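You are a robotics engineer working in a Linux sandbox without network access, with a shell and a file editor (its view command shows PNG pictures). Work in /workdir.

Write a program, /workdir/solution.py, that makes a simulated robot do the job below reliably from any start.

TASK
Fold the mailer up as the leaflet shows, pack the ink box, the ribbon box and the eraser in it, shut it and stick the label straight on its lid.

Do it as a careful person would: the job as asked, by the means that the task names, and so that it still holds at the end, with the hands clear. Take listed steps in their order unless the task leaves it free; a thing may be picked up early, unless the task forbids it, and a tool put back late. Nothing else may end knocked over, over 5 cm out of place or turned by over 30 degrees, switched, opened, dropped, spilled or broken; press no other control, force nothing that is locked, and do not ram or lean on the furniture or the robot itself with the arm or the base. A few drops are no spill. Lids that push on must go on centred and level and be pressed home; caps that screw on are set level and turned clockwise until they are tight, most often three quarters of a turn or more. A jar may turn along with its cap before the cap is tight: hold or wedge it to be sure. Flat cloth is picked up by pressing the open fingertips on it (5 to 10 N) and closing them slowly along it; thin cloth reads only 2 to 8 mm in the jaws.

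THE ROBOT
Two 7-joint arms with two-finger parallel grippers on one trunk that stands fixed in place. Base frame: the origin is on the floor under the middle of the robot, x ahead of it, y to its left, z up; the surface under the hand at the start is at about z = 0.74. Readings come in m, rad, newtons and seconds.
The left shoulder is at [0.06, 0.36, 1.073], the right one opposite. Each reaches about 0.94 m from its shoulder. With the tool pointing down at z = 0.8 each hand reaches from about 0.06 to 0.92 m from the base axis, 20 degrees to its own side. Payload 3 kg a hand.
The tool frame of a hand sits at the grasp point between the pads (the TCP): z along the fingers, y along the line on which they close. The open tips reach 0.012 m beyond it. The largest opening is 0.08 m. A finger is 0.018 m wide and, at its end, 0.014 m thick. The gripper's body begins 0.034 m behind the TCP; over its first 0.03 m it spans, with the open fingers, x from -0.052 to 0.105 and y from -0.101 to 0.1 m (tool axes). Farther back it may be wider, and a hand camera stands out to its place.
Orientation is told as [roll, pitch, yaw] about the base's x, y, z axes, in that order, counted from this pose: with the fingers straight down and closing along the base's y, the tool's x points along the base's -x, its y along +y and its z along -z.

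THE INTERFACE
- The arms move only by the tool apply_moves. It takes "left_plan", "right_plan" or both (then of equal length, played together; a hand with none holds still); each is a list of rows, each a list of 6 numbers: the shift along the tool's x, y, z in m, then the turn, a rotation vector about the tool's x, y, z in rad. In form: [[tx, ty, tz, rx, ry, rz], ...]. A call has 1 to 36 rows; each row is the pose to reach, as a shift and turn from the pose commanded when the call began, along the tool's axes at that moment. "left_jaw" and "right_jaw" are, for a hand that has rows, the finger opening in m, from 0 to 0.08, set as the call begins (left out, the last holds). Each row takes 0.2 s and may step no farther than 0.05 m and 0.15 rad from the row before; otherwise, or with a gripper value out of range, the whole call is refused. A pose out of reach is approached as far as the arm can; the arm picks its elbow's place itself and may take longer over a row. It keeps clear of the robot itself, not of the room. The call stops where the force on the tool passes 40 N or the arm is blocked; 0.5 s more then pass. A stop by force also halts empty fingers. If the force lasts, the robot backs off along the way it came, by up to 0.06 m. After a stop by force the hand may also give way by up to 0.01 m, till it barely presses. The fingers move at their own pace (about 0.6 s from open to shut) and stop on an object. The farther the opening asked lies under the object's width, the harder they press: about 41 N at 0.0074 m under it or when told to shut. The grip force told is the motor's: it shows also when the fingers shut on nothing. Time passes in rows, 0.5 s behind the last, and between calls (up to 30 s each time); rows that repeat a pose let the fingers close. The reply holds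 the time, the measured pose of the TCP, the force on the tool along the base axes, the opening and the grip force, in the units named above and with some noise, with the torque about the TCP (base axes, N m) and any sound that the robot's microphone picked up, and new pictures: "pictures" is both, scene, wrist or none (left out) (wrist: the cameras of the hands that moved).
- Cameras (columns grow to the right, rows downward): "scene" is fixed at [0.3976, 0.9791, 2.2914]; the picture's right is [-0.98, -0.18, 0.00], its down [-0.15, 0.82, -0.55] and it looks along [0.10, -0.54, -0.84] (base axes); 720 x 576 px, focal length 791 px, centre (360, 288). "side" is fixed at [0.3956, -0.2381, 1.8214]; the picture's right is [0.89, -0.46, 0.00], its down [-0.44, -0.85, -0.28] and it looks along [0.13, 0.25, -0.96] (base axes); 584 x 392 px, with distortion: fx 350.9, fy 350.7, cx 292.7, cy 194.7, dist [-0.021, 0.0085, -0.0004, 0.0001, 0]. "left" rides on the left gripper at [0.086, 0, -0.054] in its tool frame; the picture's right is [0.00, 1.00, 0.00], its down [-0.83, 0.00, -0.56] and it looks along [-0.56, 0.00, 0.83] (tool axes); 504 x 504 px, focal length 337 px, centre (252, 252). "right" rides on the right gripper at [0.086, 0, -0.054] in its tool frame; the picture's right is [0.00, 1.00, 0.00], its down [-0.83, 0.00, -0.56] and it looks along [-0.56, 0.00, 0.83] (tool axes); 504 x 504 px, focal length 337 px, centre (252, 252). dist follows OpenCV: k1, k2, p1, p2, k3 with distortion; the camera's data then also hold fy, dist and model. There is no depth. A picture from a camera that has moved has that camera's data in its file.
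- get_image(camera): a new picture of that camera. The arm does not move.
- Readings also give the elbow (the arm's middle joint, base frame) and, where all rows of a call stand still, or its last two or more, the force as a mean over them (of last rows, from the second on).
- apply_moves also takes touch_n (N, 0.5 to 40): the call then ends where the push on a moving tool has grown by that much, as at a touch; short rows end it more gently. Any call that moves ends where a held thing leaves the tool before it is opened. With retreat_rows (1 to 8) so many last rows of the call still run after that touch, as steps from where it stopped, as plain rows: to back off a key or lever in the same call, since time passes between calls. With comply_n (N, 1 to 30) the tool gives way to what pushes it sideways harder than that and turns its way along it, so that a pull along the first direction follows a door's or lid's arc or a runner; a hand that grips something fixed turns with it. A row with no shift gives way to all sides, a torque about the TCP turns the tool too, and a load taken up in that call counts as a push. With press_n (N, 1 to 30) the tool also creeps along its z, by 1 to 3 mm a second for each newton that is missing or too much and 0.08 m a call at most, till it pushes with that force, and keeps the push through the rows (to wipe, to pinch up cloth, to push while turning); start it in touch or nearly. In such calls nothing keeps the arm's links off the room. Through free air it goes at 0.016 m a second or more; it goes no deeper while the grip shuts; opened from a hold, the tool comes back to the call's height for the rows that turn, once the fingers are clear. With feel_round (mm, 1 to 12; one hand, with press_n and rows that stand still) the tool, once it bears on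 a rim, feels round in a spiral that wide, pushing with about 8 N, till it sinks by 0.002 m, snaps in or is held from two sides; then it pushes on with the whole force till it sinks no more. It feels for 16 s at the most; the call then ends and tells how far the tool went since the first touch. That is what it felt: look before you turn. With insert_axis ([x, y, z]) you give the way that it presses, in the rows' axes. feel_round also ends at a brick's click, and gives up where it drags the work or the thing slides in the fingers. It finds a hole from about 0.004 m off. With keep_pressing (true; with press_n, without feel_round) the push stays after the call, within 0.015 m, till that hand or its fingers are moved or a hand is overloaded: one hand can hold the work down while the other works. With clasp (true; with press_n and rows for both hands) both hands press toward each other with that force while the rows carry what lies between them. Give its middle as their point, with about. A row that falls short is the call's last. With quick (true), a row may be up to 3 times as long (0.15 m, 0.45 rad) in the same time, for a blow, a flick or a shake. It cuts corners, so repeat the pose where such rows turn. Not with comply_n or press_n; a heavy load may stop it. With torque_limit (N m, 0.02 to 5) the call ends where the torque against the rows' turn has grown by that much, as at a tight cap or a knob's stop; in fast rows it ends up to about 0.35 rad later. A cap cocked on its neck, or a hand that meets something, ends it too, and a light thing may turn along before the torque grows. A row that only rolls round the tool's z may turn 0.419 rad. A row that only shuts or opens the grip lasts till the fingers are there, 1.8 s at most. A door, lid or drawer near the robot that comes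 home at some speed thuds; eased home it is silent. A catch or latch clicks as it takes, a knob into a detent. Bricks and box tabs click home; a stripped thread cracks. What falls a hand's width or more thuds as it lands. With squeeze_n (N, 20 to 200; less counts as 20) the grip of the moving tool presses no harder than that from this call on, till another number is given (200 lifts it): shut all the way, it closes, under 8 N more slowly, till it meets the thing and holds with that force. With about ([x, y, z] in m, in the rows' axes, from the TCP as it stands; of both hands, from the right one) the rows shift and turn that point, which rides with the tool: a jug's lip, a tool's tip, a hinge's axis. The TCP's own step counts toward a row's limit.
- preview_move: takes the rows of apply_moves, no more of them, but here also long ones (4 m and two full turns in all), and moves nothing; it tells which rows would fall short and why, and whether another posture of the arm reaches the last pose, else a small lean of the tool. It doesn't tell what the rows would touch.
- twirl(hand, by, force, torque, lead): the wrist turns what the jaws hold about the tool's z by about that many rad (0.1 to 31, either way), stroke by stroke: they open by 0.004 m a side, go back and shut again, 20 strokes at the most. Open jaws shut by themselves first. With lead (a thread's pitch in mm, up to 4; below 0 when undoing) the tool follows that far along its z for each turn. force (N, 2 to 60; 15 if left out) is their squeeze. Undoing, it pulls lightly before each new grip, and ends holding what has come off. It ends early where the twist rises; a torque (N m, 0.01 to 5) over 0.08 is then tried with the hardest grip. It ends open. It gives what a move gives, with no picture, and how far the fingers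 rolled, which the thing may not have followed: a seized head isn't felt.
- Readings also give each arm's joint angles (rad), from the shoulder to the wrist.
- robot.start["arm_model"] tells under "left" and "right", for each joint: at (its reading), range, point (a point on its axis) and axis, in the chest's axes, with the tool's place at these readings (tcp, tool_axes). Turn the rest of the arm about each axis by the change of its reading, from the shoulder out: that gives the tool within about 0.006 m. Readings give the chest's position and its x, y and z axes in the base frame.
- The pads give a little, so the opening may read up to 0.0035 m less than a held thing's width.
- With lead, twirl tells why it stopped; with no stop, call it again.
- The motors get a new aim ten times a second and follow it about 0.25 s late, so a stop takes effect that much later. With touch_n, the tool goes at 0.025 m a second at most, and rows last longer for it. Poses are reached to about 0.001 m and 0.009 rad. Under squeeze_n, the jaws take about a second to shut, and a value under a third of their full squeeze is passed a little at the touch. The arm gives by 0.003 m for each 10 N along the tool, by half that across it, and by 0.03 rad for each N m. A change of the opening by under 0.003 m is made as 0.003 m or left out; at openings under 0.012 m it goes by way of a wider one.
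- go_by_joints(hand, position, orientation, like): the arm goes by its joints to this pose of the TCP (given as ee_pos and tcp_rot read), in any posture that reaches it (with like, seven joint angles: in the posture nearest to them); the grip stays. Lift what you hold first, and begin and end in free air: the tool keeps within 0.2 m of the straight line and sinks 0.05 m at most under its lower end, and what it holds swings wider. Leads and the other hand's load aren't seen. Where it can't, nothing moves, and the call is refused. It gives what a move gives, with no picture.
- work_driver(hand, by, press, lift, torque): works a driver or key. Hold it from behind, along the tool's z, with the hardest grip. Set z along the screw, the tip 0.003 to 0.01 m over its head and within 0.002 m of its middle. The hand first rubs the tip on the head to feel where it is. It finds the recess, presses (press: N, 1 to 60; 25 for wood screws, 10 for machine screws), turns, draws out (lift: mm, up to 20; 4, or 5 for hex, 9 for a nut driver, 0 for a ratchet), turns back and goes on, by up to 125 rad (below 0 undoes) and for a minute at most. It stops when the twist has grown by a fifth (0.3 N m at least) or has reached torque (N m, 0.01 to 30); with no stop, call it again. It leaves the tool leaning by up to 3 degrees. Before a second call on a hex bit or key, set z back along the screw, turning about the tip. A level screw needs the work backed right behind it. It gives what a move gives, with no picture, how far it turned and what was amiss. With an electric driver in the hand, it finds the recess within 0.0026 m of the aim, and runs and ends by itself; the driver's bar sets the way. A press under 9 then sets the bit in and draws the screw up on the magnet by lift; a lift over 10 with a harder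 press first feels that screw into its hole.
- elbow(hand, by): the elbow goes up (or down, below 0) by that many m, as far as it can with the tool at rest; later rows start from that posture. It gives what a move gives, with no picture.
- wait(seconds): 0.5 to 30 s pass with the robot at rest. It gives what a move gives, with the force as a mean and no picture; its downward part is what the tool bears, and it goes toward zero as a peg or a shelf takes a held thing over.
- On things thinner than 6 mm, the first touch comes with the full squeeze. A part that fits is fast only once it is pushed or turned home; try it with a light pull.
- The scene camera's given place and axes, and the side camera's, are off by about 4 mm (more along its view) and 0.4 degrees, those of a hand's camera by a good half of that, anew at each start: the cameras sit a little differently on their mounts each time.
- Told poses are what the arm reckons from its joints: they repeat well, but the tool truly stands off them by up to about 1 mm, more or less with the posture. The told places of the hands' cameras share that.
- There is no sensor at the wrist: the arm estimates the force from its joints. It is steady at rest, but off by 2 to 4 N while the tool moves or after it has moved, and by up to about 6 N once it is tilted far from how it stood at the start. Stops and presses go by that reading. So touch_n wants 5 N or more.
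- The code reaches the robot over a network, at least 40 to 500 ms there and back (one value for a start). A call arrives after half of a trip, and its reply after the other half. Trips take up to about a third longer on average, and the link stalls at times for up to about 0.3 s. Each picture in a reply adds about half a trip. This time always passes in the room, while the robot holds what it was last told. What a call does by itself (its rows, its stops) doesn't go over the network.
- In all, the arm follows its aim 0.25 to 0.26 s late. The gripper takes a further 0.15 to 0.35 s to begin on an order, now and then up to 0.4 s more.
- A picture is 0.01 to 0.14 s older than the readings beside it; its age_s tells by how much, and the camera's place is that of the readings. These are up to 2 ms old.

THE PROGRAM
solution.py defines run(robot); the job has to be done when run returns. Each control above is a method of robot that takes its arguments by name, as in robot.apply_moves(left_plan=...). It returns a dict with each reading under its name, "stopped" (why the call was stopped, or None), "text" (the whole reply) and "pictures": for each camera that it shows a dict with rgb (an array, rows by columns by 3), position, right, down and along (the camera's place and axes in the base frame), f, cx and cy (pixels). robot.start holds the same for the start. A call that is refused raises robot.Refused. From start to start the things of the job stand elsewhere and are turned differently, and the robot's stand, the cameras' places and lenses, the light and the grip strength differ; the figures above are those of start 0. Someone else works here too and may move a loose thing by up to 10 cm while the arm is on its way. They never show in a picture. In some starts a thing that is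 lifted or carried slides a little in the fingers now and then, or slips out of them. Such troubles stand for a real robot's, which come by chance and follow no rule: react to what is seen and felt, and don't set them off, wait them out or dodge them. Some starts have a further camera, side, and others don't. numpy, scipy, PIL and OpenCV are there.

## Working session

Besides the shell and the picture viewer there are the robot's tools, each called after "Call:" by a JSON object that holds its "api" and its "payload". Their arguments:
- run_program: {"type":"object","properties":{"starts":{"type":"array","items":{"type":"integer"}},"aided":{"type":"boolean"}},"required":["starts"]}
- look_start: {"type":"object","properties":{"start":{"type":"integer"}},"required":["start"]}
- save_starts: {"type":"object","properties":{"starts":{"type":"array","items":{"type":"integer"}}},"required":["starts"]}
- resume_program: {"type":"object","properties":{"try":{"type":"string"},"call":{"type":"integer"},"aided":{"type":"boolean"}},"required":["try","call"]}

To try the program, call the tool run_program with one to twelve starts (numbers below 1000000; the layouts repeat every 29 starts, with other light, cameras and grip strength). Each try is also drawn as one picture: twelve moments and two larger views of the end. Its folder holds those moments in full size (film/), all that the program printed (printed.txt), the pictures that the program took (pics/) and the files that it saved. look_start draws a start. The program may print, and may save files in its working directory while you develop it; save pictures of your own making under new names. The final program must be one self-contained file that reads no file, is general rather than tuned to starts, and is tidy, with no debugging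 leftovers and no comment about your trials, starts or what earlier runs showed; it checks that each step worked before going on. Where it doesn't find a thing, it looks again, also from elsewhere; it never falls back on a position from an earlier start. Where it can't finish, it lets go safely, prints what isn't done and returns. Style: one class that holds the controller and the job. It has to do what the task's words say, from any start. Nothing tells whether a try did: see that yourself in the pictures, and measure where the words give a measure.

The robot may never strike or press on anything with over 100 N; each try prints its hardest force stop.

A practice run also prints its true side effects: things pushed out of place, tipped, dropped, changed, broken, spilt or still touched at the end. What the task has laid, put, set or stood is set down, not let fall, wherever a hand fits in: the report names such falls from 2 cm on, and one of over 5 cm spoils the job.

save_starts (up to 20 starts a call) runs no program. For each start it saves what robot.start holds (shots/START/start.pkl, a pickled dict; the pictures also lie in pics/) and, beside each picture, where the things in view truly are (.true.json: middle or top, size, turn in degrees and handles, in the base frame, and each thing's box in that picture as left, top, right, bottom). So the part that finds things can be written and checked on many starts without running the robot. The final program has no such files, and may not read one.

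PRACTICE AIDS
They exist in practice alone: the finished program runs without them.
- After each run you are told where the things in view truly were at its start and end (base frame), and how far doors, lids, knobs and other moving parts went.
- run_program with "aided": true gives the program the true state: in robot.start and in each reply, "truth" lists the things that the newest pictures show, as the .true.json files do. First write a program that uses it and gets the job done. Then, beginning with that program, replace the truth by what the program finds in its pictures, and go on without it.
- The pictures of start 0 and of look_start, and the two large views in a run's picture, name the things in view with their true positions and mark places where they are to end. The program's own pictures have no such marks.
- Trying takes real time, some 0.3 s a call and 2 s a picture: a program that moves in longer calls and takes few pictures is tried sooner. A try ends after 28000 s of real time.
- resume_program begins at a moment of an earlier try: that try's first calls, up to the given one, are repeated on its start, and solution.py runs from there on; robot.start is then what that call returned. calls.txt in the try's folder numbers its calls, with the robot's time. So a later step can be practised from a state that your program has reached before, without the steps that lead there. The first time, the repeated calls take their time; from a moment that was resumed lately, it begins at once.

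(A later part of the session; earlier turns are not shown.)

```bash
cd /workdir; cat src/a_head.py src/b_motion.py
```

```text
"""Folds the mailer, packs it, shuts it and labels it.

Lengths are in mm and angles in degrees. A hand's pose is a 4x4 matrix with the tool's axes
and its origin between the fingertips. The mailer's frame has its origin under the middle of
the base panel, y toward the lid and z up.
"""
import re

import cv2
import numpy as np
from scipy.optimize import least_squares
from scipy.spatial.transform import Rotation

TABLE = 740.0
TIP = 12.0
PIXEL = 0.5
HANDS = ('left', 'right')
SIGN = {'left': -1, 'right': 1}
PARTNER = {'left': 'right', 'right': 'left'}
SHOULDER = {name: np.array([60, -360 * sign, 1073]) for name, sign in SIGN.items()}
WRIST = 219
DOWN = np.diag([1.0, -1.0, -1.0])
CAMERA = np.array([86.0, 0.0, -54.0 - TIP])
CAMERA_AXIS = np.array([-0.56, 0.0, 0.83])

CARD = 3.0
# name: parent, direction away from the hinge, the hinge's place in that direction, outline when flat
MIDDLE_PANELS = {
    'base': (None, None, None, [(93.3, -51.5), (93.3, 51.5)]),
    'front': ('base', (0, -1), 51.5, [(90, -107.5), (90, -51.5)]),
    'back': ('base', (0, 1), 51.5, [(90, 51.5), (90, 108.3)]),
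    'lid': ('back', (0, 1), 108.3, [(82, 108.3), (82, 208)]),
    'tuck': ('lid', (0, 1), 208, [(76.5, 208), (76.5, 236), (74.5, 244.5), (70, 250.5), (62, 255.5), (54, 257)]),
}
EAR = [(90, 54), (132.5, 54), (136, 58), (136, 89), (113, 103.5), (90, 105)]
SIDE_PANELS = {
    'front ear': ('front', 90, [(x, -y) for x, y in EAR]),
    'back ear': ('back', 90, EAR),
    'wing': ('lid', 82, [(82, 110), (90, 111.5), (99, 116), (108, 123.5), (120, 138), (128.5, 152), (128.5, 183), (82, 199)]),
    'outer': ('base', 93.3, [(93.3, -52.5), (150.4, -52.5), (150.4, 52.5), (93.3, 52.5)]),
    'ridge': ('outer', 150.4, [(150.4, -48.5), (157.1, -48.5), (157.1, 48.5), (150.4, 48.5)]),
    'inner': ('ridge', 157.1, [(157.1, -48.3), (210, -45.7), (210, 45.7), (157.1, 48.3)]),
}
PANELS = {name: (parent, out, hinge, np.array(half + [(-x, y) for x, y in half[::-1]]))
          for name, (parent, out, hinge, half) in MIDDLE_PANELS.items()}
PANELS.update({f'{side} {name}': (parent if parent in MIDDLE_PANELS else f'{side} {parent}', (sign, 0), hinge,
                                  np.array(outline) * [sign, 1])
               for side, sign in SIGN.items() for name, (parent, hinge, outline) in SIDE_PANELS.items()})
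HINGES = list(PANELS)[1:]
ITEMS = {'ink box': (72, 44, 18), 'ribbon box': (76, 40, 17), 'eraser': (66, 30, 17)}
FEEDER = 59

CELL = 5
GRID = np.stack(np.meshgrid(np.arange(100, 1050, CELL), np.arange(-700, 750, CELL), [TABLE], indexing='ij'), -1)[:, :, 0]
# What the hands sweep while they fold, in the mailer's frame: near the table, and lower than an item.
WORK_ZONE = [(90, -135), (305, -50), (305, 20), (250, 200), (125, 305), (25, 315)]
LOW_ZONE = [(90, -140), (280, -50), (280, 20), (150, 200), (40, 290)]
HAND_OUTLINE = np.array([(x, y, 0) for x in (-26, 26) for y in np.linspace(-102, 102, 9)]
                        + [(x, y, 0) for x in (-53, 65, 106) for y in (-19, 19)] + [(0, -102, 0), (0, 102, 0)])


def cos(degrees):
    return np.cos(np.radians(degrees))


def sin(degrees):
    return np.sin(np.radians(degrees))


def spin(vector):
    """The turn given by a rotation vector in rad."""
    return cv2.Rodrigues(np.asarray(vector, float))[0]


def rot(axis, degrees):
    """The turn about the axis 'x', 'y' or 'z'."""
    return spin(np.radians(degrees) * np.eye(3)['xyz'.index(axis)])


def pose(point, turn=np.eye(3), at=(0, 0, 0)):
    """The pose with this turn whose own point `at` lies at `point`."""
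    matrix = np.eye(4)
    matrix[:3, :3] = turn
    matrix[:3, 3] = np.asarray(point, float) - turn @ np.asarray(at, float)
    return matrix


def hand(azimuth, lean=0, roll=0):
    """Fingers down, camera toward `azimuth`; the body leans that way and rolls to its left."""
    return rot('z', azimuth) @ rot('y', lean) @ rot('x', -roll) @ DOWN


def flat(x, y, yaw):
    """A frame on the table."""
    return pose([x, y, TABLE], rot('z', yaw))


def polar(radius, degrees, across=0):
    """The point at `radius` along a ray and `across` behind it (clockwise)."""
    return np.array([radius * cos(degrees) + across * sin(degrees), radius * sin(degrees) - across * cos(degrees)])


def raised(target, height):
    return pose([0, 0, height]) @ target


def heading(matrix):
    return np.degrees(np.arctan2(matrix[1, 0], matrix[0, 0]))


def corners(*spans):
    return np.stack(np.meshgrid(*spans), -1).reshape(-1, len(spans))


def apply(matrix, points):
    return np.asarray(points, float) @ matrix[:3, :3].T + matrix[:3, 3]


def climb(score, place, steps):
    """The frame in the plane of `place` with the best score nearby, by ever smaller shifts and turns."""
    for step in steps:
        moves = [pose([x, y, 0], rot('z', yaw)) for x, y, yaw in step * np.r_[np.eye(3), -np.eye(3)]]
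        for _ in range(15):
            best = max([place] + [place @ move for move in moves], key=score)
            if best is place:
                break
            place = best
    return place


def wrap(degrees, period=360):
    return (degrees + period / 2) % period - period / 2


class MailerJob:
    """The controller of both arms and the job that they do."""

    def __init__(self, robot):
        self.robot = robot
        self.reading = robot.start
        self.aim = {name: self.measured(name) for name in HANDS}
        self.jaw = {}
        self.mount = {name: np.eye(4) for name in HANDS}
        self.grey = {}
        self.brown = {name: np.array([0.23, -0.015]) for name in HANDS}
        self.base = None
        self.main, self.other = 'right', 'left'
        self.items = {}
        self.label = self.edge = self.room = self.footing = None
        self.angle = dict.fromkeys(HINGES, 0.0)

    # ---------------------------------------------------------------- moving

    def measured(self, name):
        turn = Rotation.from_euler('xyz', self.reading[name + '_tcp_rot']).as_matrix() @ hand(180)
        return pose(1000 * np.array(self.reading[name + '_ee_pos']), turn, (0, 0, -TIP))

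    def rows(self, name, poses):
        """The poses as rows of apply_moves."""
        shift = pose([0, 0, -TIP])
        start = np.linalg.inv(self.aim[name] @ shift)
        steps = [start @ target @ shift for target in poses]
        return [[*(step[:3, 3] / 1000).tolist(), *Rotation.from_matrix(step[:3, :3]).as_rotvec().tolist()]
                for step in steps]

    def subdivide(self, paths, step, turn):
        """Paths of equal length whose rows are at most `step` mm and `turn` degrees apart."""
        legs = max(len(path) for path in paths.values())
        paths = {name: [self.aim[name], *path, *[path[-1]] * (legs - len(path))] for name, path in paths.items()}
        result = {name: [] for name in paths}
        for leg in range(legs):
            ends = {name: (path[leg], path[leg + 1]) for name, path in paths.items()}
            turns = {name: Rotation.from_matrix(a[:3, :3].T @ b[:3, :3]) for name, (a, b) in ends.items()}
            count = max(max(np.linalg.norm(b[:3, 3] - a[:3, 3]) / step, np.degrees(turns[name].magnitude()) / turn)
                        for name, (a, b) in ends.items())
            count = int(np.ceil(count - 1e-6))
            for name, (a, b) in ends.items():
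                for part in np.arange(1, count + 1) / count:
                    result[name].append(pose(a[:3, 3] + part * (b[:3, 3] - a[:3, 3]),
                                             a[:3, :3] @ (turns[name] ** part).as_matrix()))
        return result

    def move(self, paths, step=30, turn=7, rest=1, jaw=None, patient=True, **options):
        """Takes the hands through their poses. Returns whether a touch that was asked for ended it.
        Card that slips under a finger gives a jolt that stops both arms; after one such stop they go on."""
        paths = {name: path + [paths[name][-1]] * (rest + (not path)) for name, path in self.subdivide(paths, step, turn).items()}
        orders = {}
        for name in paths:
            if jaw not in (None, self.jaw.get(name)):
                self.jaw[name], orders[name + '_jaw'] = jaw, jaw / 1000
        while any(paths.values()):
            plans = {name: self.rows(name, path[:22]) for name, path in paths.items()}
            count = len(next(iter(plans.values())))
            self.reading = self.robot.apply_moves(**{name + '_plan': rows for name, rows in plans.items()},
                                                  **orders, **options)
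            stop = self.reading['stopped']
            if not stop and 'out of reach' not in self.reading['text']:
                orders = {}
                self.aim.update({name: path[count - 1] for name, path in paths.items()})
                paths = {name: path[count:] for name, path in paths.items()}
                continue
            before, self.aim = self.aim, {name: self.measured(name) for name in HANDS}
            if orders:
                self.jaw.update(dict.fromkeys(paths))
            if not stop:
                raise RuntimeError('a pose is out of reach')
            if 'as was asked' in stop:
                return True
            if 'left the tool' not in stop:
                if not patient or max(np.linalg.norm(self.reading[name + '_wrist_force']) for name in HANDS) > 25:
                    raise RuntimeError(stop)
                patient = False
            for name in before.keys() - paths.keys():
                if np.linalg.norm((before[name] - self.aim[name])[:3, 3]) > 2:
                    self.move({name: [before[name]]}, step=3, patient=False)
            row = re.search(r'row (\d+)', stop)
            count = max(int(row.group(1)) - 2, 0) if row else count - 1
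            return self.move({name: path[count:] for name, path in paths.items()}, step, turn, 4, jaw, patient, **options)
        return False

    def settle(self, targets, **options):
        """Moves through free air and takes up what the hands stand off their aim."""
        self.move({name: [target] for name, target in targets.items()}, step=20, rest=2, **options)
        self.aim.update({name: self.measured(name) for name in targets})

    @staticmethod
    def twist(name, target):
        """The hand's heading, counted outward from straight ahead, in the range that its wrist can turn through."""
        side = np.cross(target[:3, 1], [0, 0, -1])
        return wrap(-SIGN[name] * np.degrees(np.arctan2(side[1], side[0])) - 125) + 125

    @staticmethod
    def roomy(name, target):
        """The pose, shifted ahead as far as it takes to keep the wrist off the shoulder."""
        while True:
            offset = apply(target, (0, 0, -WRIST)) - SHOULDER[name]
            along = offset @ target[:3, 2]
            if np.hypot(along, np.sqrt(offset @ offset - along ** 2) - 88) > 185:
                return target
            target = pose([3, 0, 0]) @ target

    def travel(self, name, target, height=110, jaw=None):
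        """Goes up, out to its own side, along while it turns the way round that the wrist allows, in and down."""
        start, sign, via = self.aim[name], SIGN[name], []
        twists = self.twist(name, start), self.twist(name, target)
        if np.linalg.norm((target - start)[:2, 3]) > 25 or np.ptp(twists) > 20:
            first, last = (raised(end, max(TABLE + height - end[2, 3], 0)) for end in (start, target))
            out, back = (pose([0, -sign * max(sign * (end - self.aim[PARTNER[name]])[1, 3] + 280, 0), 0]) @ end
                         for end in (first, last))
            halfway = [pose((out + back)[:3, 3] / 2, hand(-sign * np.mean(twists)))] * int(np.ptp(twists) > 140)
            way = self.subdivide({name: [first, out, *halfway, back]}, 40, 8)[name]
            self.move({name: [self.roomy(name, step) for step in way]}, step=48, turn=8.1, rest=0, jaw=jaw)
            self.straighten(name)
            via = [last]
        self.move({name: [*via, target]}, rest=2, jaw=jaw)
        self.aim[name] = self.measured(name)

    def withdraw(self, name):
        self.travel(name, pose([480, -380 * SIGN[name], 1040], hand(180)), height=200)

    def straighten(self, name):
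        """Keeps the elbow up and a little outward, away from the other arm; the hand ends where it is."""
        target, joints = self.aim[name], np.array(self.reading[name + '_joint angles'])
        x, y = (apply(target, (0, 0, -WRIST)) - SHOULDER[name])[:2]
        bearing = SIGN[name] * np.arctan2(y, x)
        like = np.array([bearing - 0.2, joints[1], 0.2, joints[3], 0, joints[5],
                         np.radians(self.twist(name, target) - 180) + bearing])
        if abs(joints[2] - like[2]) > 0.25 or abs(joints[4]) > 2:
            self.swing(name, target, like=like.tolist())

    def swing(self, name, target, **options):
        """Goes to the pose by the joints, if that can be done."""
        angles = Rotation.from_matrix(target[:3, :3] @ hand(180).T).as_euler('xyz')
        try:
            self.reading = self.robot.go_by_joints(hand=name, position=(apply(target, (0, 0, -TIP)) / 1000).tolist(),
                                                   orientation=angles.tolist(), **options)
        except self.robot.Refused:
            return
        self.aim[name] = self.measured(name)

    def recover(self, trouble):
        """Sets down what is carried, lets go and lifts both hands after a step has failed."""
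        print('trouble:', trouble)
        self.aim = {name: self.measured(name) for name in HANDS}
        for name in HANDS:
            try:
                if self.reading[name + '_opening'] > 0.02 and self.jaw.get(name) == 0:
                    self.move({name: [raised(self.aim[name], TABLE + 5 - self.aim[name][2, 3])]}, step=5, touch_n=6)
                if self.aim[name][2, 3] < TABLE + 150:
                    self.let_go(name, 20)
            except RuntimeError as further:
                print('trouble:', further)

    def viewpoint(self, target, turn, distance):
        """The pose from which the hand's camera looks at `target`."""
        return pose(target, turn, CAMERA + distance * CAMERA_AXIS)
```

```bash
cd /workdir; cat src/c_vision.py src/d_table.py
```

```text
    # ---------------------------------------------------------------- seeing

    def camera(self, view):
        """The calibrated pose of the camera that took the picture."""
        return view['told'] @ self.mount[view['hand']]

    def project(self, view, points):
        local = apply(np.linalg.inv(self.camera(view)), points)
        return view['f'] * local[..., :2] / np.maximum(local[..., 2:], 1) + (view['cx'], view['cy']) - PIXEL

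    @staticmethod
    def sample(image, pixels, outside=0):
        pixels = pixels.astype(np.float32)
        return cv2.remap(image, pixels[..., 0], pixels[..., 1], cv2.INTER_LINEAR, borderValue=outside)

    @staticmethod
    def paint(image, pixels, value=1):
        """Fills the convex hull of the pixels."""
        cv2.fillConvexPoly(image, cv2.convexHull(np.round(16 * pixels.clip(-4000, 4000)).astype(np.int32)), value, shift=4)

    def hand_parts(self, name):
        """The corners of boxes that enclose the hand."""
        half = 500 * self.reading[name + '_opening']
        boxes = [[(-12, 12), (sign * (half - 2), sign * (half + depth)), span]
                 for sign in (-1, 1) for depth, span in ((18, (-20, 2)), (30, (-50, -18)))]
        boxes += [[(-30, 30), (-105, 105), (-115, -44)], [(-55, 108), (-22, 22), (-105, -50)],
                  [(-55, 55), (-55, 55), (-280, -115)]]
        return [apply(self.measured(name), corners(*box)) for box in boxes]

    def develop(self, name, picture):
        """A picture with its camera, its colours relative to the table's, and where no hand hides the view."""
        axes = np.array([picture['right'], picture['down'], picture['along']]).T
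        view = {'hand': name, 'told': pose(1000 * np.array(picture['position']), Rotation.from_matrix(axes).as_matrix()),
                'f': picture['f'], 'cx': picture['cx'], 'cy': picture['cy']}
        hidden = np.zeros(picture['rgb'].shape[:2], np.uint8)
        ahead = np.linalg.inv(view['told'])
        for owner in HANDS:
            for part in self.hand_parts(owner)[:4 if owner == name else None]:
                if apply(ahead, part)[:, 2].min() > 5:
                    self.paint(hidden, self.project(view, part))
        view['clear'] = 1 - cv2.dilate(hidden, np.ones((9, 9), np.uint8))
        rgb = cv2.GaussianBlur(picture['rgb'].astype(np.float32), (0, 0), 0.7) + 2
        if name not in self.grey:
            pixels = self.project(view, GRID[(abs(GRID[..., 0] - 550) < 150) & (abs(GRID[..., 1]) < 500)][None])
            colours = self.sample(rgb, pixels)[self.sample(view['clear'], pixels) > 0]
            shares = colours / colours.sum(1, keepdims=True)
            grey = np.full(3, 1 / 3)
            for width in (0.07, 0.04, 0.02, 0.02):
                grey = np.median(shares[np.linalg.norm(shares - grey, axis=1) < width], axis=0)
            self.grey[name] = 3 * grey
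        rgb /= self.grey[name].astype(np.float32)
        view['light'] = rgb.mean(2)
        view['level'] = np.median(view['light'])
        red, green, blue = np.moveaxis(rgb / view['light'][..., None], 2, 0)
        view['tint'] = np.dstack([(red - blue) / 2, (red + blue) / 2 - green])
        view['card'] = self.cardness(view)
        return view

    def look(self, names=HANDS):
        """Fresh views from these hands."""
        self.reading = self.robot.apply_moves(**{name + '_plan': [[0.0] * 6] for name in names}, pictures='wrist')
        return [self.develop(name, self.reading['pictures'][name]) for name in names]

    def cardness(self, view):
        """From 0 to 1: how much each pixel has the card's colour."""
        brown = self.brown[view['hand']]
        share = view['tint'] @ brown / (brown @ brown)
        aside = np.linalg.norm(view['tint'] - share[..., None] * brown, axis=2)
        return (np.clip((share - 0.3) / 0.4, 0, 1) * (aside < 0.1) * (share < 1.9)).astype(np.float32)

    @staticmethod
    def panel_frames(base, angle):
        frames = {'base': base}
        for name in HINGES:
            parent, (x, y), hinge, _ = PANELS[name]
            point = (x * hinge, y * hinge, CARD / 2)
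            frames[name] = frames[parent] @ pose(point, spin(np.radians(angle[name]) * np.array([y, -x, 0])), point)
        return frames

    @staticmethod
    def panel_corners(frames, name, height):
        outline = PANELS[name][3]
        return apply(frames[name], np.c_[outline, np.full(len(outline), height)])

    def silhouette(self, view, frames):
        mask = np.zeros_like(view['clear'])
        for name in frames:
            self.paint(mask, self.project(view, np.r_[self.panel_corners(frames, name, 0),
                                                      self.panel_corners(frames, name, CARD)]))
        return mask

    def outline_errors(self, view, frames, window):
        """Points on the model's outline, their panels, how far the card's edge is seen outside them (px),
        and how they move in that direction (px per mm)."""
        points, normals, owners = [], [], []
        for name in frames:
            outline = self.panel_corners(frames, name, CARD / 2)
            pixels = self.project(view, outline)
            edges = np.roll(pixels, -1, 0) - pixels
            lengths = np.linalg.norm(edges, axis=1) + 1e-9
            outward = edges[:, ::-1] * [1, -1] / lengths[:, None]
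            outward *= np.sign(((pixels - pixels.mean(0)) * outward).sum())
            for a, b, normal, length in zip(outline, np.roll(outline, -1, 0), outward, lengths):
                count = int(min(length, np.linalg.norm(b - a)) / 4)
                points.append(a + (np.arange(count)[:, None] + 0.5) / max(count, 1) * (b - a))
                normals += [normal] * count
                owners += [name] * count
        points, normals, owners = np.concatenate(points), np.array(normals), np.array(owners)
        pixels = self.project(view, points)
        slopes = np.stack([((self.project(view, points + 0.01 * step) - pixels) * normals).sum(1) * 100
                           for step in np.eye(3)], 1)
        thickness = abs((slopes * [frames[name][:3, 2] for name in owners]).sum(1)) * CARD / 2
        offsets = np.arange(-window, window) + 0.5
        lines = pixels[:, None] + (thickness[:, None] + offsets)[..., None] * normals[:, None]
        expected = self.sample(self.silhouette(view, frames), lines)
        keep = ((expected == (offsets < 0)) | (abs(offsets) < 2)).all(1) & self.sample(view['clear'], lines).all(1)
        errors = self.sample(view['card'], lines).sum(1) - window
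        return points[keep], owners[keep], errors[keep], slopes[keep]

    def fit(self, views, loose=(), calibrate=False, windows=(16, 16, 10, 10, 6, 6, 4, 4, 4)):
        """Fits the mailer's place, the `loose` hinges and, if asked, the cameras' mounts to the card's outline.
        Returns the share of the outline that agrees."""
        loose = list(loose)
        spreads = np.array([30, 30, 0.2] + [0.3] * len(loose) + ([3] * 3 + [0.005] * 3) * 2 * calibrate)
        carried = {name: [name] for name in PANELS}
        for name in HINGES[::-1]:
            carried[PANELS[name][0]] += carried[name]
        total = np.zeros(len(spreads))
        for window in windows:
            frames = self.panel_frames(self.base, self.angle)
            blocks, errors = [], []
            for view in views:
                points, owners, error, slopes = self.outline_errors(view, frames, window)
                block = np.zeros((len(points), len(spreads)))
                block[:, :2] = slopes[:, :2]
                block[:, 2] = np.cross(points - self.base[:3, 3], slopes)[:, 2]
                for column, name in enumerate(loose, 3):
                    _, (x, y), hinge, _ = PANELS[name]
                    arms = points - apply(frames[name], (x * hinge, y * hinge, CARD / 2))
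                    block[:, column] = (np.cross(arms, slopes) @ frames[name][:3, :3] @ (y, -x, 0)
                                        * np.isin(owners, carried[name]))
                if calibrate:
                    camera, first = self.camera(view), 3 + len(loose) + 6 * HANDS.index(view['hand'])
                    block[:, first:first + 3] = -slopes @ camera[:3, :3]
                    block[:, first + 3:first + 6] = -np.cross(points - camera[:3, 3], slopes) @ camera[:3, :3]
                blocks.append(block)
                errors.append(error)
            block, errors = np.concatenate(blocks), np.concatenate(errors)
            weights = 0.2 / (1 + (errors / (0.3 * window)) ** 2) ** (2 if window < 10 else 0.5)
            change = np.linalg.solve(block.T * weights @ block + np.diag(spreads ** -2.0),
                                     block.T @ (weights * errors) - total / spreads ** 2)
            total += change
            self.base = pose(self.base[:3, 3] + [*change[:2], 0], spin([0, 0, change[2]]) @ self.base[:3, :3])
            for name, step in zip(loose, change[3:]):
                self.angle[name] += np.degrees(step)
            for name, step in zip(HANDS, change[3 + len(loose):].reshape(-1, 6)):
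                self.mount[name] = self.mount[name] @ pose(step[:3], spin(step[3:]))
        return np.mean(abs(errors) < 2) if len(errors) > 30 else 0.0

    def overlap(self, views, place, angle):
        """How well the model covers the card in the views, were it in this place and these hinges changed."""
        frames = self.panel_frames(place, {**self.angle, **angle})
        return sum((2 * view['card'][self.silhouette(view, frames) & view['clear'] > 0] - 1).sum() for view in views)

    def find_item(self, views, item):
        """The item's frame, from the outline of its colour in the view that shows it best, or None."""
        length, width, height = ITEMS[item]
        block = corners((-length / 2, length / 2), (-width / 2, width / 2), (0, height))
        directions = np.array([cos(np.arange(0, 360, 10)), sin(np.arange(0, 360, 10))])
        best, found = 0.45, None
        for view in views:
            warm, pink = np.moveaxis(view['tint'], 2, 0)
            colour = {'ink box': warm < -0.07, 'ribbon box': (warm > 0.15) & (pink < -0.12),
                      'eraser': (warm > 0.03) & (pink > 0.09)}[item]
            colour = cv2.morphologyEx((colour & (view['light'] > 30)) * view['clear'], cv2.MORPH_OPEN, np.ones((3, 3), np.uint8))
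            pale = (view['light'] > 1.45 * view['level']) & (view['card'] < 0.5)
            mask = cv2.morphologyEx((colour | pale) & view['clear'], cv2.MORPH_OPEN, np.ones((3, 3), np.uint8))
            count, labels = cv2.connectedComponents(cv2.morphologyEx(mask, cv2.MORPH_CLOSE, np.ones((5, 5), np.uint8)))
            votes = np.bincount(labels[colour > 0], minlength=count)[1:]
            for label in [1 + index for index in np.argsort(-votes)[:3] if votes[index] > 80]:
                pixels = np.argwhere(labels == label)[:, ::-1]
                centre = self.ground(view, pixels.mean(0), height)
                if not 100 < centre[0] < 1000 or abs(centre[1]) > 700:
                    continue
                reach = pixels @ directions
                trusted = self.sample(view['clear'], (pixels[reach.argmax(0)] + 3 * directions.T)[None])[0]

                def errors(guess):
                    shown = self.project(view, apply(flat(*guess[:3]), block))
                    return np.r_[((shown @ directions).max(0) - reach.max(0) + guess[3]) * (0.05 + trusted), guess[3]]

                place = flat(*min((least_squares(errors, [*centre[:2], yaw, 0], loss='soft_l1') for yaw in (0, 60, 120)),
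                                  key=lambda result: result.cost).x[:3])
                model, seen = np.zeros_like(mask), np.zeros_like(mask)
                self.paint(model, self.project(view, apply(place, block)))
                self.paint(seen, pixels)
                score = (model & seen).sum() / (model | seen).sum() * trusted.mean()
                if score > best:
                    best, found = score, place
        return found

    def ground(self, view, pixel, height):
        """Where the pixel's ray meets the level `height` above the table."""
        camera = self.camera(view)
        ray = camera[:3, :3] @ [*(pixel + PIXEL - (view['cx'], view['cy'])), view['f']]
        return camera[:3, 3] + ray * (TABLE + height - camera[2, 3]) / ray[2]

    # ---------------------------------------------------------------- the table

    @staticmethod
    def cells(points):
        """The map's column and row at these points."""
        return (np.asarray(points)[..., 1::-1] - GRID[0, 0, 1::-1]) / CELL

    def lookup(self, chart, points):
        column, row = np.moveaxis(np.round(self.cells(points)).astype(int), -1, 0)
        return chart[row.clip(0, chart.shape[0] - 1), column.clip(0, chart.shape[1] - 1)]

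    @staticmethod
    def distances(mask):
        """The distance of each cell from the mask, negative inside it."""
        mask = np.uint8(mask)
        return CELL * (cv2.distanceTransform(1 - mask, cv2.DIST_L2, 5) - cv2.distanceTransform(mask, cv2.DIST_L2, 5))

    def footprint(self, places):
        """The cells that the flat blank covers in any of these frames."""
        mask = np.zeros(GRID.shape[:2], np.uint8)
        for place in places:
            for name in PANELS:
                self.paint(mask, self.cells(self.panel_corners({name: place}, name, 0)))
        return mask

    def item_outline(self, item):
        length, width, _ = ITEMS[item]
        return apply(self.items[item], corners(np.linspace(-length, length, 5) / 2, np.linspace(-width, width, 3) / 2, [0]))

    def overview(self, shift=0):
        """Views of the whole table from above."""
        views = []
        for x, y, lean in ((400, 280, -28), (540, 150, -20)):
            for name in HANDS:
                self.travel(name, pose([x, shift - y * SIGN[name], 1250], hand(180, lean), CAMERA), jaw=80)
            views += self.look()
        return views

    def find_blank(self, views):
        """Locates the flat blank anywhere on the table."""
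        pixels = [self.project(view, GRID) for view in views]
        seen = sum(self.sample(view['clear'], at) for view, at in zip(views, pixels))
        card = sum(self.sample((2 * view['card'] - 1) * view['clear'], at) for view, at in zip(views, pixels))
        card = (card / np.maximum(seen, 1)).astype(np.float32)
        best, middle = -np.inf, 56
        for yaw in range(0, 360, 4):
            template = self.footprint([flat(*GRID[middle, middle, :2], yaw)])[:2 * middle + 1, :2 * middle + 1]
            score = cv2.filter2D(card, -1, template / template.sum(), borderType=cv2.BORDER_CONSTANT)
            if score.max() > best:
                best, self.base = score.max(), flat(*GRID.reshape(-1, 3)[score.argmax(), :2], yaw)
        if best < 0.5:
            return False
        for name in HANDS:
            own = [view for view in views if view['hand'] == name]
            frames = self.panel_frames(self.base, self.angle)
            tints = np.concatenate([view['tint'][cv2.erode(self.silhouette(view, frames) & view['clear'],
< truncated lines 264-268 >
...          view['card'] = self.cardness(view)
        self.fit(views, windows=(12, 12, 8, 8))
        return True

    def chart(self, views):
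        """Maps the table's near edge, the distance from things that must not be touched, and the distance
        from where the table is not free."""
        bare = np.zeros(GRID.shape[:2], np.uint8)
        for view in views:
            neutral = np.linalg.norm(cv2.blur(view['tint'], (5, 5)), axis=2) < 0.04
            light = view['light'] / np.median(view['light'][neutral & (view['clear'] > 0)])
            even = cv2.morphologyEx(np.log(light), cv2.MORPH_GRADIENT, np.ones((3, 3), np.uint8)) < 0.12
            mask = np.uint8(neutral & even & (light > 0.5) & (light < 1.4)) & view['clear']
            _, labels, stats, _ = cv2.connectedComponentsWithStats(cv2.erode(mask, np.ones((5, 5), np.uint8)), connectivity=4)
            mask = np.uint8((stats[:, cv2.CC_STAT_AREA] > 2500)[labels] & (labels > 0))
            bare |= self.sample(cv2.dilate(mask, np.ones((7, 7), np.uint8)), self.project(view, GRID))
        loose = self.footprint([self.base])
        for item in self.items:
            self.paint(loose, self.cells(self.item_outline(item)))
        free = bare | cv2.dilate(loose, np.ones((7, 7), np.uint8))
        share = free[:, abs(GRID[0, :, 1]) < 450].mean(1) - 0.65
        first = np.cumsum(share[GRID[:, 0, 0] < 550][::-1])[::-1].argmax()
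        self.edge = GRID[first, 0, 0]
        free[:first + 2] = 1
        blocked = cv2.morphologyEx(1 - free, cv2.MORPH_OPEN, np.ones((4, 4), np.uint8))
        _, regions = cv2.connectedComponents(1 - blocked, connectivity=4)
        blocked = regions != self.lookup(regions, self.base[:3, 3])
        blocked[GRID[..., 0] < 150] = True
        self.room = self.distances(blocked)
        self.footing = self.distances(blocked | (GRID[..., 0] < self.edge))

    def survey(self):
        """Finds the flat blank, the items and the free table; looks from elsewhere if one is missing."""
        for shift in (0, 90, -90):
            views = self.overview(shift)
            found = {item: self.find_item(views, item) for item in ITEMS}
            if self.find_blank(views) and all(place is not None for place in found.values()):
                self.items, self.label = found, self.spot_label(views)
                return self.chart(views)
        raise RuntimeError('the blank and the three items were not all found')

    def rim(self, places):
        """Points along the flat blank's edge for each of the places (x, y, yaw)."""
        contour = max(cv2.findContours(self.footprint([flat(500, 0, 0)]), cv2.RETR_EXTERNAL, cv2.CHAIN_APPROX_NONE)[0],
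                      key=len)[::3, 0]
        return self.spread(GRID[contour[:, 1], contour[:, 0], :2] - (500, 0), places)

    @staticmethod
    def spread(points, places):
        """The mailer's points (x, y) in the world for each of the places (x, y, yaw)."""
        x, y, yaw = np.moveaxis(np.asarray(places, float)[..., None], -2, 0)
        u, v = np.transpose(points)
        return np.stack([x + u * cos(yaw) - v * sin(yaw), y + u * sin(yaw) + v * cos(yaw)], -1)

    def work_place(self):
        """Where to fold: lid away from the robot, the hands' sweep clear, the front wall on the table."""
        places = corners(np.arange(330, 600, 5), np.arange(-40, 180, 5), [-90])
        zone = np.array(WORK_ZONE + [(-x, y) for x, y in WORK_ZONE[::-1]])
        zone = np.linspace(zone, np.roll(zone, 1, 0), 12).reshape(-1, 2)
        clearance = self.lookup(self.room, self.spread(zone, places)).min(1)
        cost = (np.maximum(15 - clearance, 0) / 2) ** 2 + (np.maximum(self.edge + 140 - places[:, 0], 0) / 3) ** 2
        cost += (((places[:, :2] - (470, 20)) / (25, 40)) ** 2).sum(1)
        return places[cost.argmin()].astype(float)

    def route(self, goal):
        """Places that take the blank to the goal: slide, turn about its middle, slide."""
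        middle = [(0, 45)]
        start = np.array([*self.base[:2, 3], heading(self.base)])
        ends = self.spread(middle, [start, goal])[:, 0]
        pivots = np.r_[ends, corners(np.arange(self.edge + 90, 720, 20), np.arange(-160, 280, 20))]
        short = wrap(goal[2] - start[2])
        best, lowest = None, np.inf
        for turn in (short, short - 360 * np.sign(short)):
            steps = np.linspace(0, 1, 2 + int(abs(turn) / 5))
            yaws = start[2] + turn * np.r_[np.zeros(12), steps, np.ones(12)]
            centres = np.concatenate([np.linspace(ends[0], pivots, 12, endpoint=False), [pivots] * len(steps),
                                      np.linspace(pivots, ends[1], 13)[1:]]).swapaxes(0, 1)
            routes = np.dstack([centres - self.spread(middle, np.c_[0 * yaws, 0 * yaws, yaws])[:, 0],
                                np.broadcast_to(yaws, centres.shape[:2])])
            clearance = self.lookup(self.room, self.rim(routes)).min(2)
            cost = (np.maximum(25 - clearance, 0) ** 2).sum(1) + 2 * abs(turn)
            cost += np.linalg.norm(np.diff(centres, axis=1), axis=2).sum(1)
            if cost.min() < lowest:
                best, lowest = routes[cost.argmin()], cost.min()
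        moving = np.r_[True, abs(np.diff(best, axis=0)).max(1) > 1e-6]
        return best[moving]

    def swept(self, route):
        """The distance from all that the blank and the fingers will pass over."""
        mask = self.footprint([flat(*place) for place in route])
        self.paint(mask, self.cells(self.spread(LOW_ZONE + [(-x, y) for x, y in LOW_ZONE], route[-1])))
        return self.distances(mask)

    def comfort(self, name, target):
        """How far (mm or degrees) a pose with the fingers down is from the limits of reach and of the wrist."""
        offset = (target[:3, 3] - SHOULDER[name])[:2]
        twist = self.twist(name, target) + SIGN[name] * np.degrees(np.arctan2(offset[1], offset[0]))
        return min(795 - np.linalg.norm(offset), np.linalg.norm(offset) - 262, 290 - twist, twist)

    def clearance(self, target):
        """How far the hand's outline is from things that must not be touched; the tray is one, once it stands."""
        outline = apply(target, HAND_OUTLINE)
        beyond = abs(apply(np.linalg.inv(self.base), outline)[:, :2] - (0, 35)) - (115, 90)
        return min(self.lookup(self.room, outline).min(), beyond.max(1).min() if self.angle['back'] > 45 else np.inf)

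    def pins(self, route):
        """Fingertip poses in two opposite corners between ear and side flap, and how many places of the route
        they can take the blank through."""
        frames = [flat(*place) for place in route]
        options = []
        for across, along in ((1, 1), (1, -1), (-1, 1), (-1, -1)):
            choices = {}
            for name in HANDS:
                corner = SIGN[name] * np.array([across, along, 0])
                choices[name] = []
                for azimuth in (0, 90, 180, 270):
                    half = (14, 9, 0) if azimuth % 180 else (9, 14, 0)
                    pin = pose(corner * (np.array([137, 53.5, 0]) + half) + (0, 0, 1.9), hand(azimuth))
                    path = [frame @ pin for frame in frames]
                    margins = [min(self.clearance(target), self.comfort(name, target),
                                   -SIGN[name] * (target[1, 3] - frame[1, 3]) - 20) for target, frame in zip(path, frames)]
                    margins = np.minimum.accumulate(margins)
                    jumps = abs(np.diff([self.twist(name, target) for target in path], prepend=self.twist(name, path[0])))
                    margins[np.cumsum(jumps > 90) > 0] = -1
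                    choices[name].append((margins, pin, corner))
            for left in choices['left']:
                for right in choices['right']:
                    count = int((np.minimum(left[0], right[0]) > 0).sum())
                    ease = min(left[0][max(count - 1, 0)], 40) + min(right[0][max(count - 1, 0)], 40)
                    twists = [abs(self.twist(name, frames[count // 2] @ choice[1]) - 150)
                              for name, choice in zip(HANDS, (left, right))]
                    options.append((count + ease / 10 - sum(twists) / 200, count, {'left': left[1:], 'right': right[1:]}))
        return max((option for option in options if option[1] > 1), key=lambda option: option[0], default=(0, 0, None))[1:]

    def slide_blank(self, route):
        """Cages the blank between two shut fingertips and takes it along the route as far as the arms allow."""
        count, pins = self.pins(route)
        if not count:
            raise RuntimeError('no room to take hold of the blank')
        outside = {name: pose(corner * 9) @ pin for name, (pin, corner) in pins.items()}
        for name in HANDS:
            self.travel(name, self.base @ raised(outside[name], 90), jaw=0)
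        expected = self.base
        if self.fit(self.look()) < 0.4 or np.linalg.norm((self.base - expected)[:2, 3]) > 15:
            return
        self.settle({name: self.base @ raised(outside[name], 6) for name in HANDS})
        self.move({name: [self.base @ outside[name]] for name in HANDS}, step=1)
        self.move({name: [self.base @ pin] for name, (pin, _) in pins.items()}, step=4)
        frames = [flat(*place) for place in route[1:count]]
        self.move({name: [frame @ pin for frame in frames] for name, (pin, _) in pins.items()}, step=12, turn=3, rest=2)
        self.move({name: [frames[-1] @ outside[name], frames[-1] @ raised(outside[name], 10)] for name in HANDS}, step=6)

    # ---------------------------------------------------------------- the items

    def grip_pose(self, name, item, height, lengthwise):
        """The roomiest way to take the item, and the opening that it will read."""
        length, width, _ = ITEMS[item]
        others = [self.item_outline(other) for other in self.items if other != item]
        options = []
        for azimuth in (0, 180, 90, 270)[:4 if lengthwise and length < 70 else 2]:
            span = length if azimuth % 180 else width
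            for shift in (0, 12)[:1 if azimuth % 180 else 2]:
                target = self.items[item] @ pose([0, 0, height], hand(azimuth), (-shift, 0, 0))
                fingers = apply(target, corners((-9, 9), np.array([-1, 1]) * (min(span + 22, 80) / 2 + 14), [0]))
                gap = min([np.linalg.norm((fingers[:, None] - other)[..., :2], axis=2).min() for other in others] + [99])
                margin = min(self.clearance(target), self.comfort(name, target), gap - 8, 20)
                options.append((margin - shift / 3 - 6 * (span == length) - abs(self.twist(name, target) - 150) / 60,
                                target, span))
        return max(options, key=lambda option: option[0])[1:]

    def pick(self, name, item, height, lengthwise=False):
        """Takes the item with the fingertips `height` above its bottom. Returns the hand's pose in the item's
        frame, or None if the item isn't where it was seen."""
        for _ in range(3):
            target, span = self.grip_pose(name, item, height, lengthwise)
            self.travel(name, raised(target, 85), height=210 if self.angle['back'] > 45 else 110, jaw=80)
            expected, found = self.items[item], self.find_item(self.look([name]), item)
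            if found is None:
                return None
            self.items[item] = found
            if np.linalg.norm((found - expected)[:2, 3]) < 20:
                break
        target, span = self.grip_pose(name, item, height, lengthwise)
        if abs(wrap(heading(target) - heading(self.aim[name]))) > 20:
            self.travel(name, raised(target, 85))
        self.settle({name: raised(target, 25)}, jaw=min(span + 22, 80))
        if self.move({name: [target]}, step=5, touch_n=7):
            return None
        self.move({name: [target]}, rest=5, jaw=0)
        return np.linalg.inv(self.items[item]) @ target if self.holds(name, span) else None

    def holds(self, name, span):
        return abs(1000 * self.reading[name + '_opening'] - span) < 7

    def let_go(self, name, play=12):
        """Opens the jaws a little and lifts the hand off."""
        self.move({name: [self.aim[name]]}, rest=4, jaw=min(round(1000 * self.reading[name + '_opening']) + play, 80))
        self.move({name: [raised(self.aim[name], 70)]}, step=20)

    def park(self, item, swept):
        """Sets an item down where nothing will pass."""
        name = self.packer(item)
        self.withdraw(PARTNER[name])
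        grip = self.pick(name, item, 5, lengthwise=True)
        if grip is not None:
            here = self.aim[name]
            spots = GRID[::2, ::2].reshape(-1, 3)
            radius = np.linalg.norm(spots[:, :2] - SHOULDER[name][:2], axis=1)
            cost = np.linalg.norm(spots[:, :2] - here[:2, 3], axis=1) + 2 * np.maximum(abs(radius - 500) - 130, 0)
            cost += 40 * np.maximum(60 - self.lookup(swept, spots), 0) + 40 * np.maximum(65 - self.lookup(self.footing, spots), 0)
            for other in self.items.keys() - {item}:
                cost += 40 * np.maximum(105 - np.linalg.norm(spots[:, :2] - self.items[other][:2, 3], axis=1), 0)
            outline = apply(here, HAND_OUTLINE) - here[:3, 3]
            cost += 20 * np.maximum(20 - self.lookup(self.room, spots[:, None] + outline).min(1), 0)
            ways = np.linspace(here[:3, 3], spots, 10)[1:, :, None]
            blocked = self.lookup(self.room, ways + outline).min((0, 2)) < 0
            best = (cost + 150 * blocked).argmin()
            there = pose([*spots[best, :2], here[2, 3]], here[:3, :3])
            lift = 90 if blocked[best] else 26
            self.move({name: [raised(here, lift), raised(there, lift), raised(there, 8)]}, step=20)
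            self.move({name: [raised(there, 0.5)]}, step=3, touch_n=6)
            self.items[item] = there @ np.linalg.inv(grip)
        self.let_go(name)

    def make_room(self):
        """Clears the items away and brings the blank to the place for folding."""
        goal = None
        for _ in range(10):
            self.survey()
            wanted = self.work_place()
            if goal is None or abs(wanted - goal).max() > 30:
                goal = wanted
            arrived = abs(self.base[:2, 3] - goal[:2]).max() < 10 and abs(wrap(heading(self.base) - goal[2])) < 3
            route = self.route(goal)
            swept = self.swept(route)
            crowding = [item for item in ITEMS if self.lookup(swept, self.item_outline(item)).min() < (0 if arrived else 12)]
            if arrived and not crowding:
                return
            try:
                for item in crowding:
                    self.park(item, swept)
                if not crowding:
                    self.slide_blank(route)
            except RuntimeError as trouble:
                self.recover(trouble)
        raise RuntimeError('the blank could not be brought to a clear place')
```

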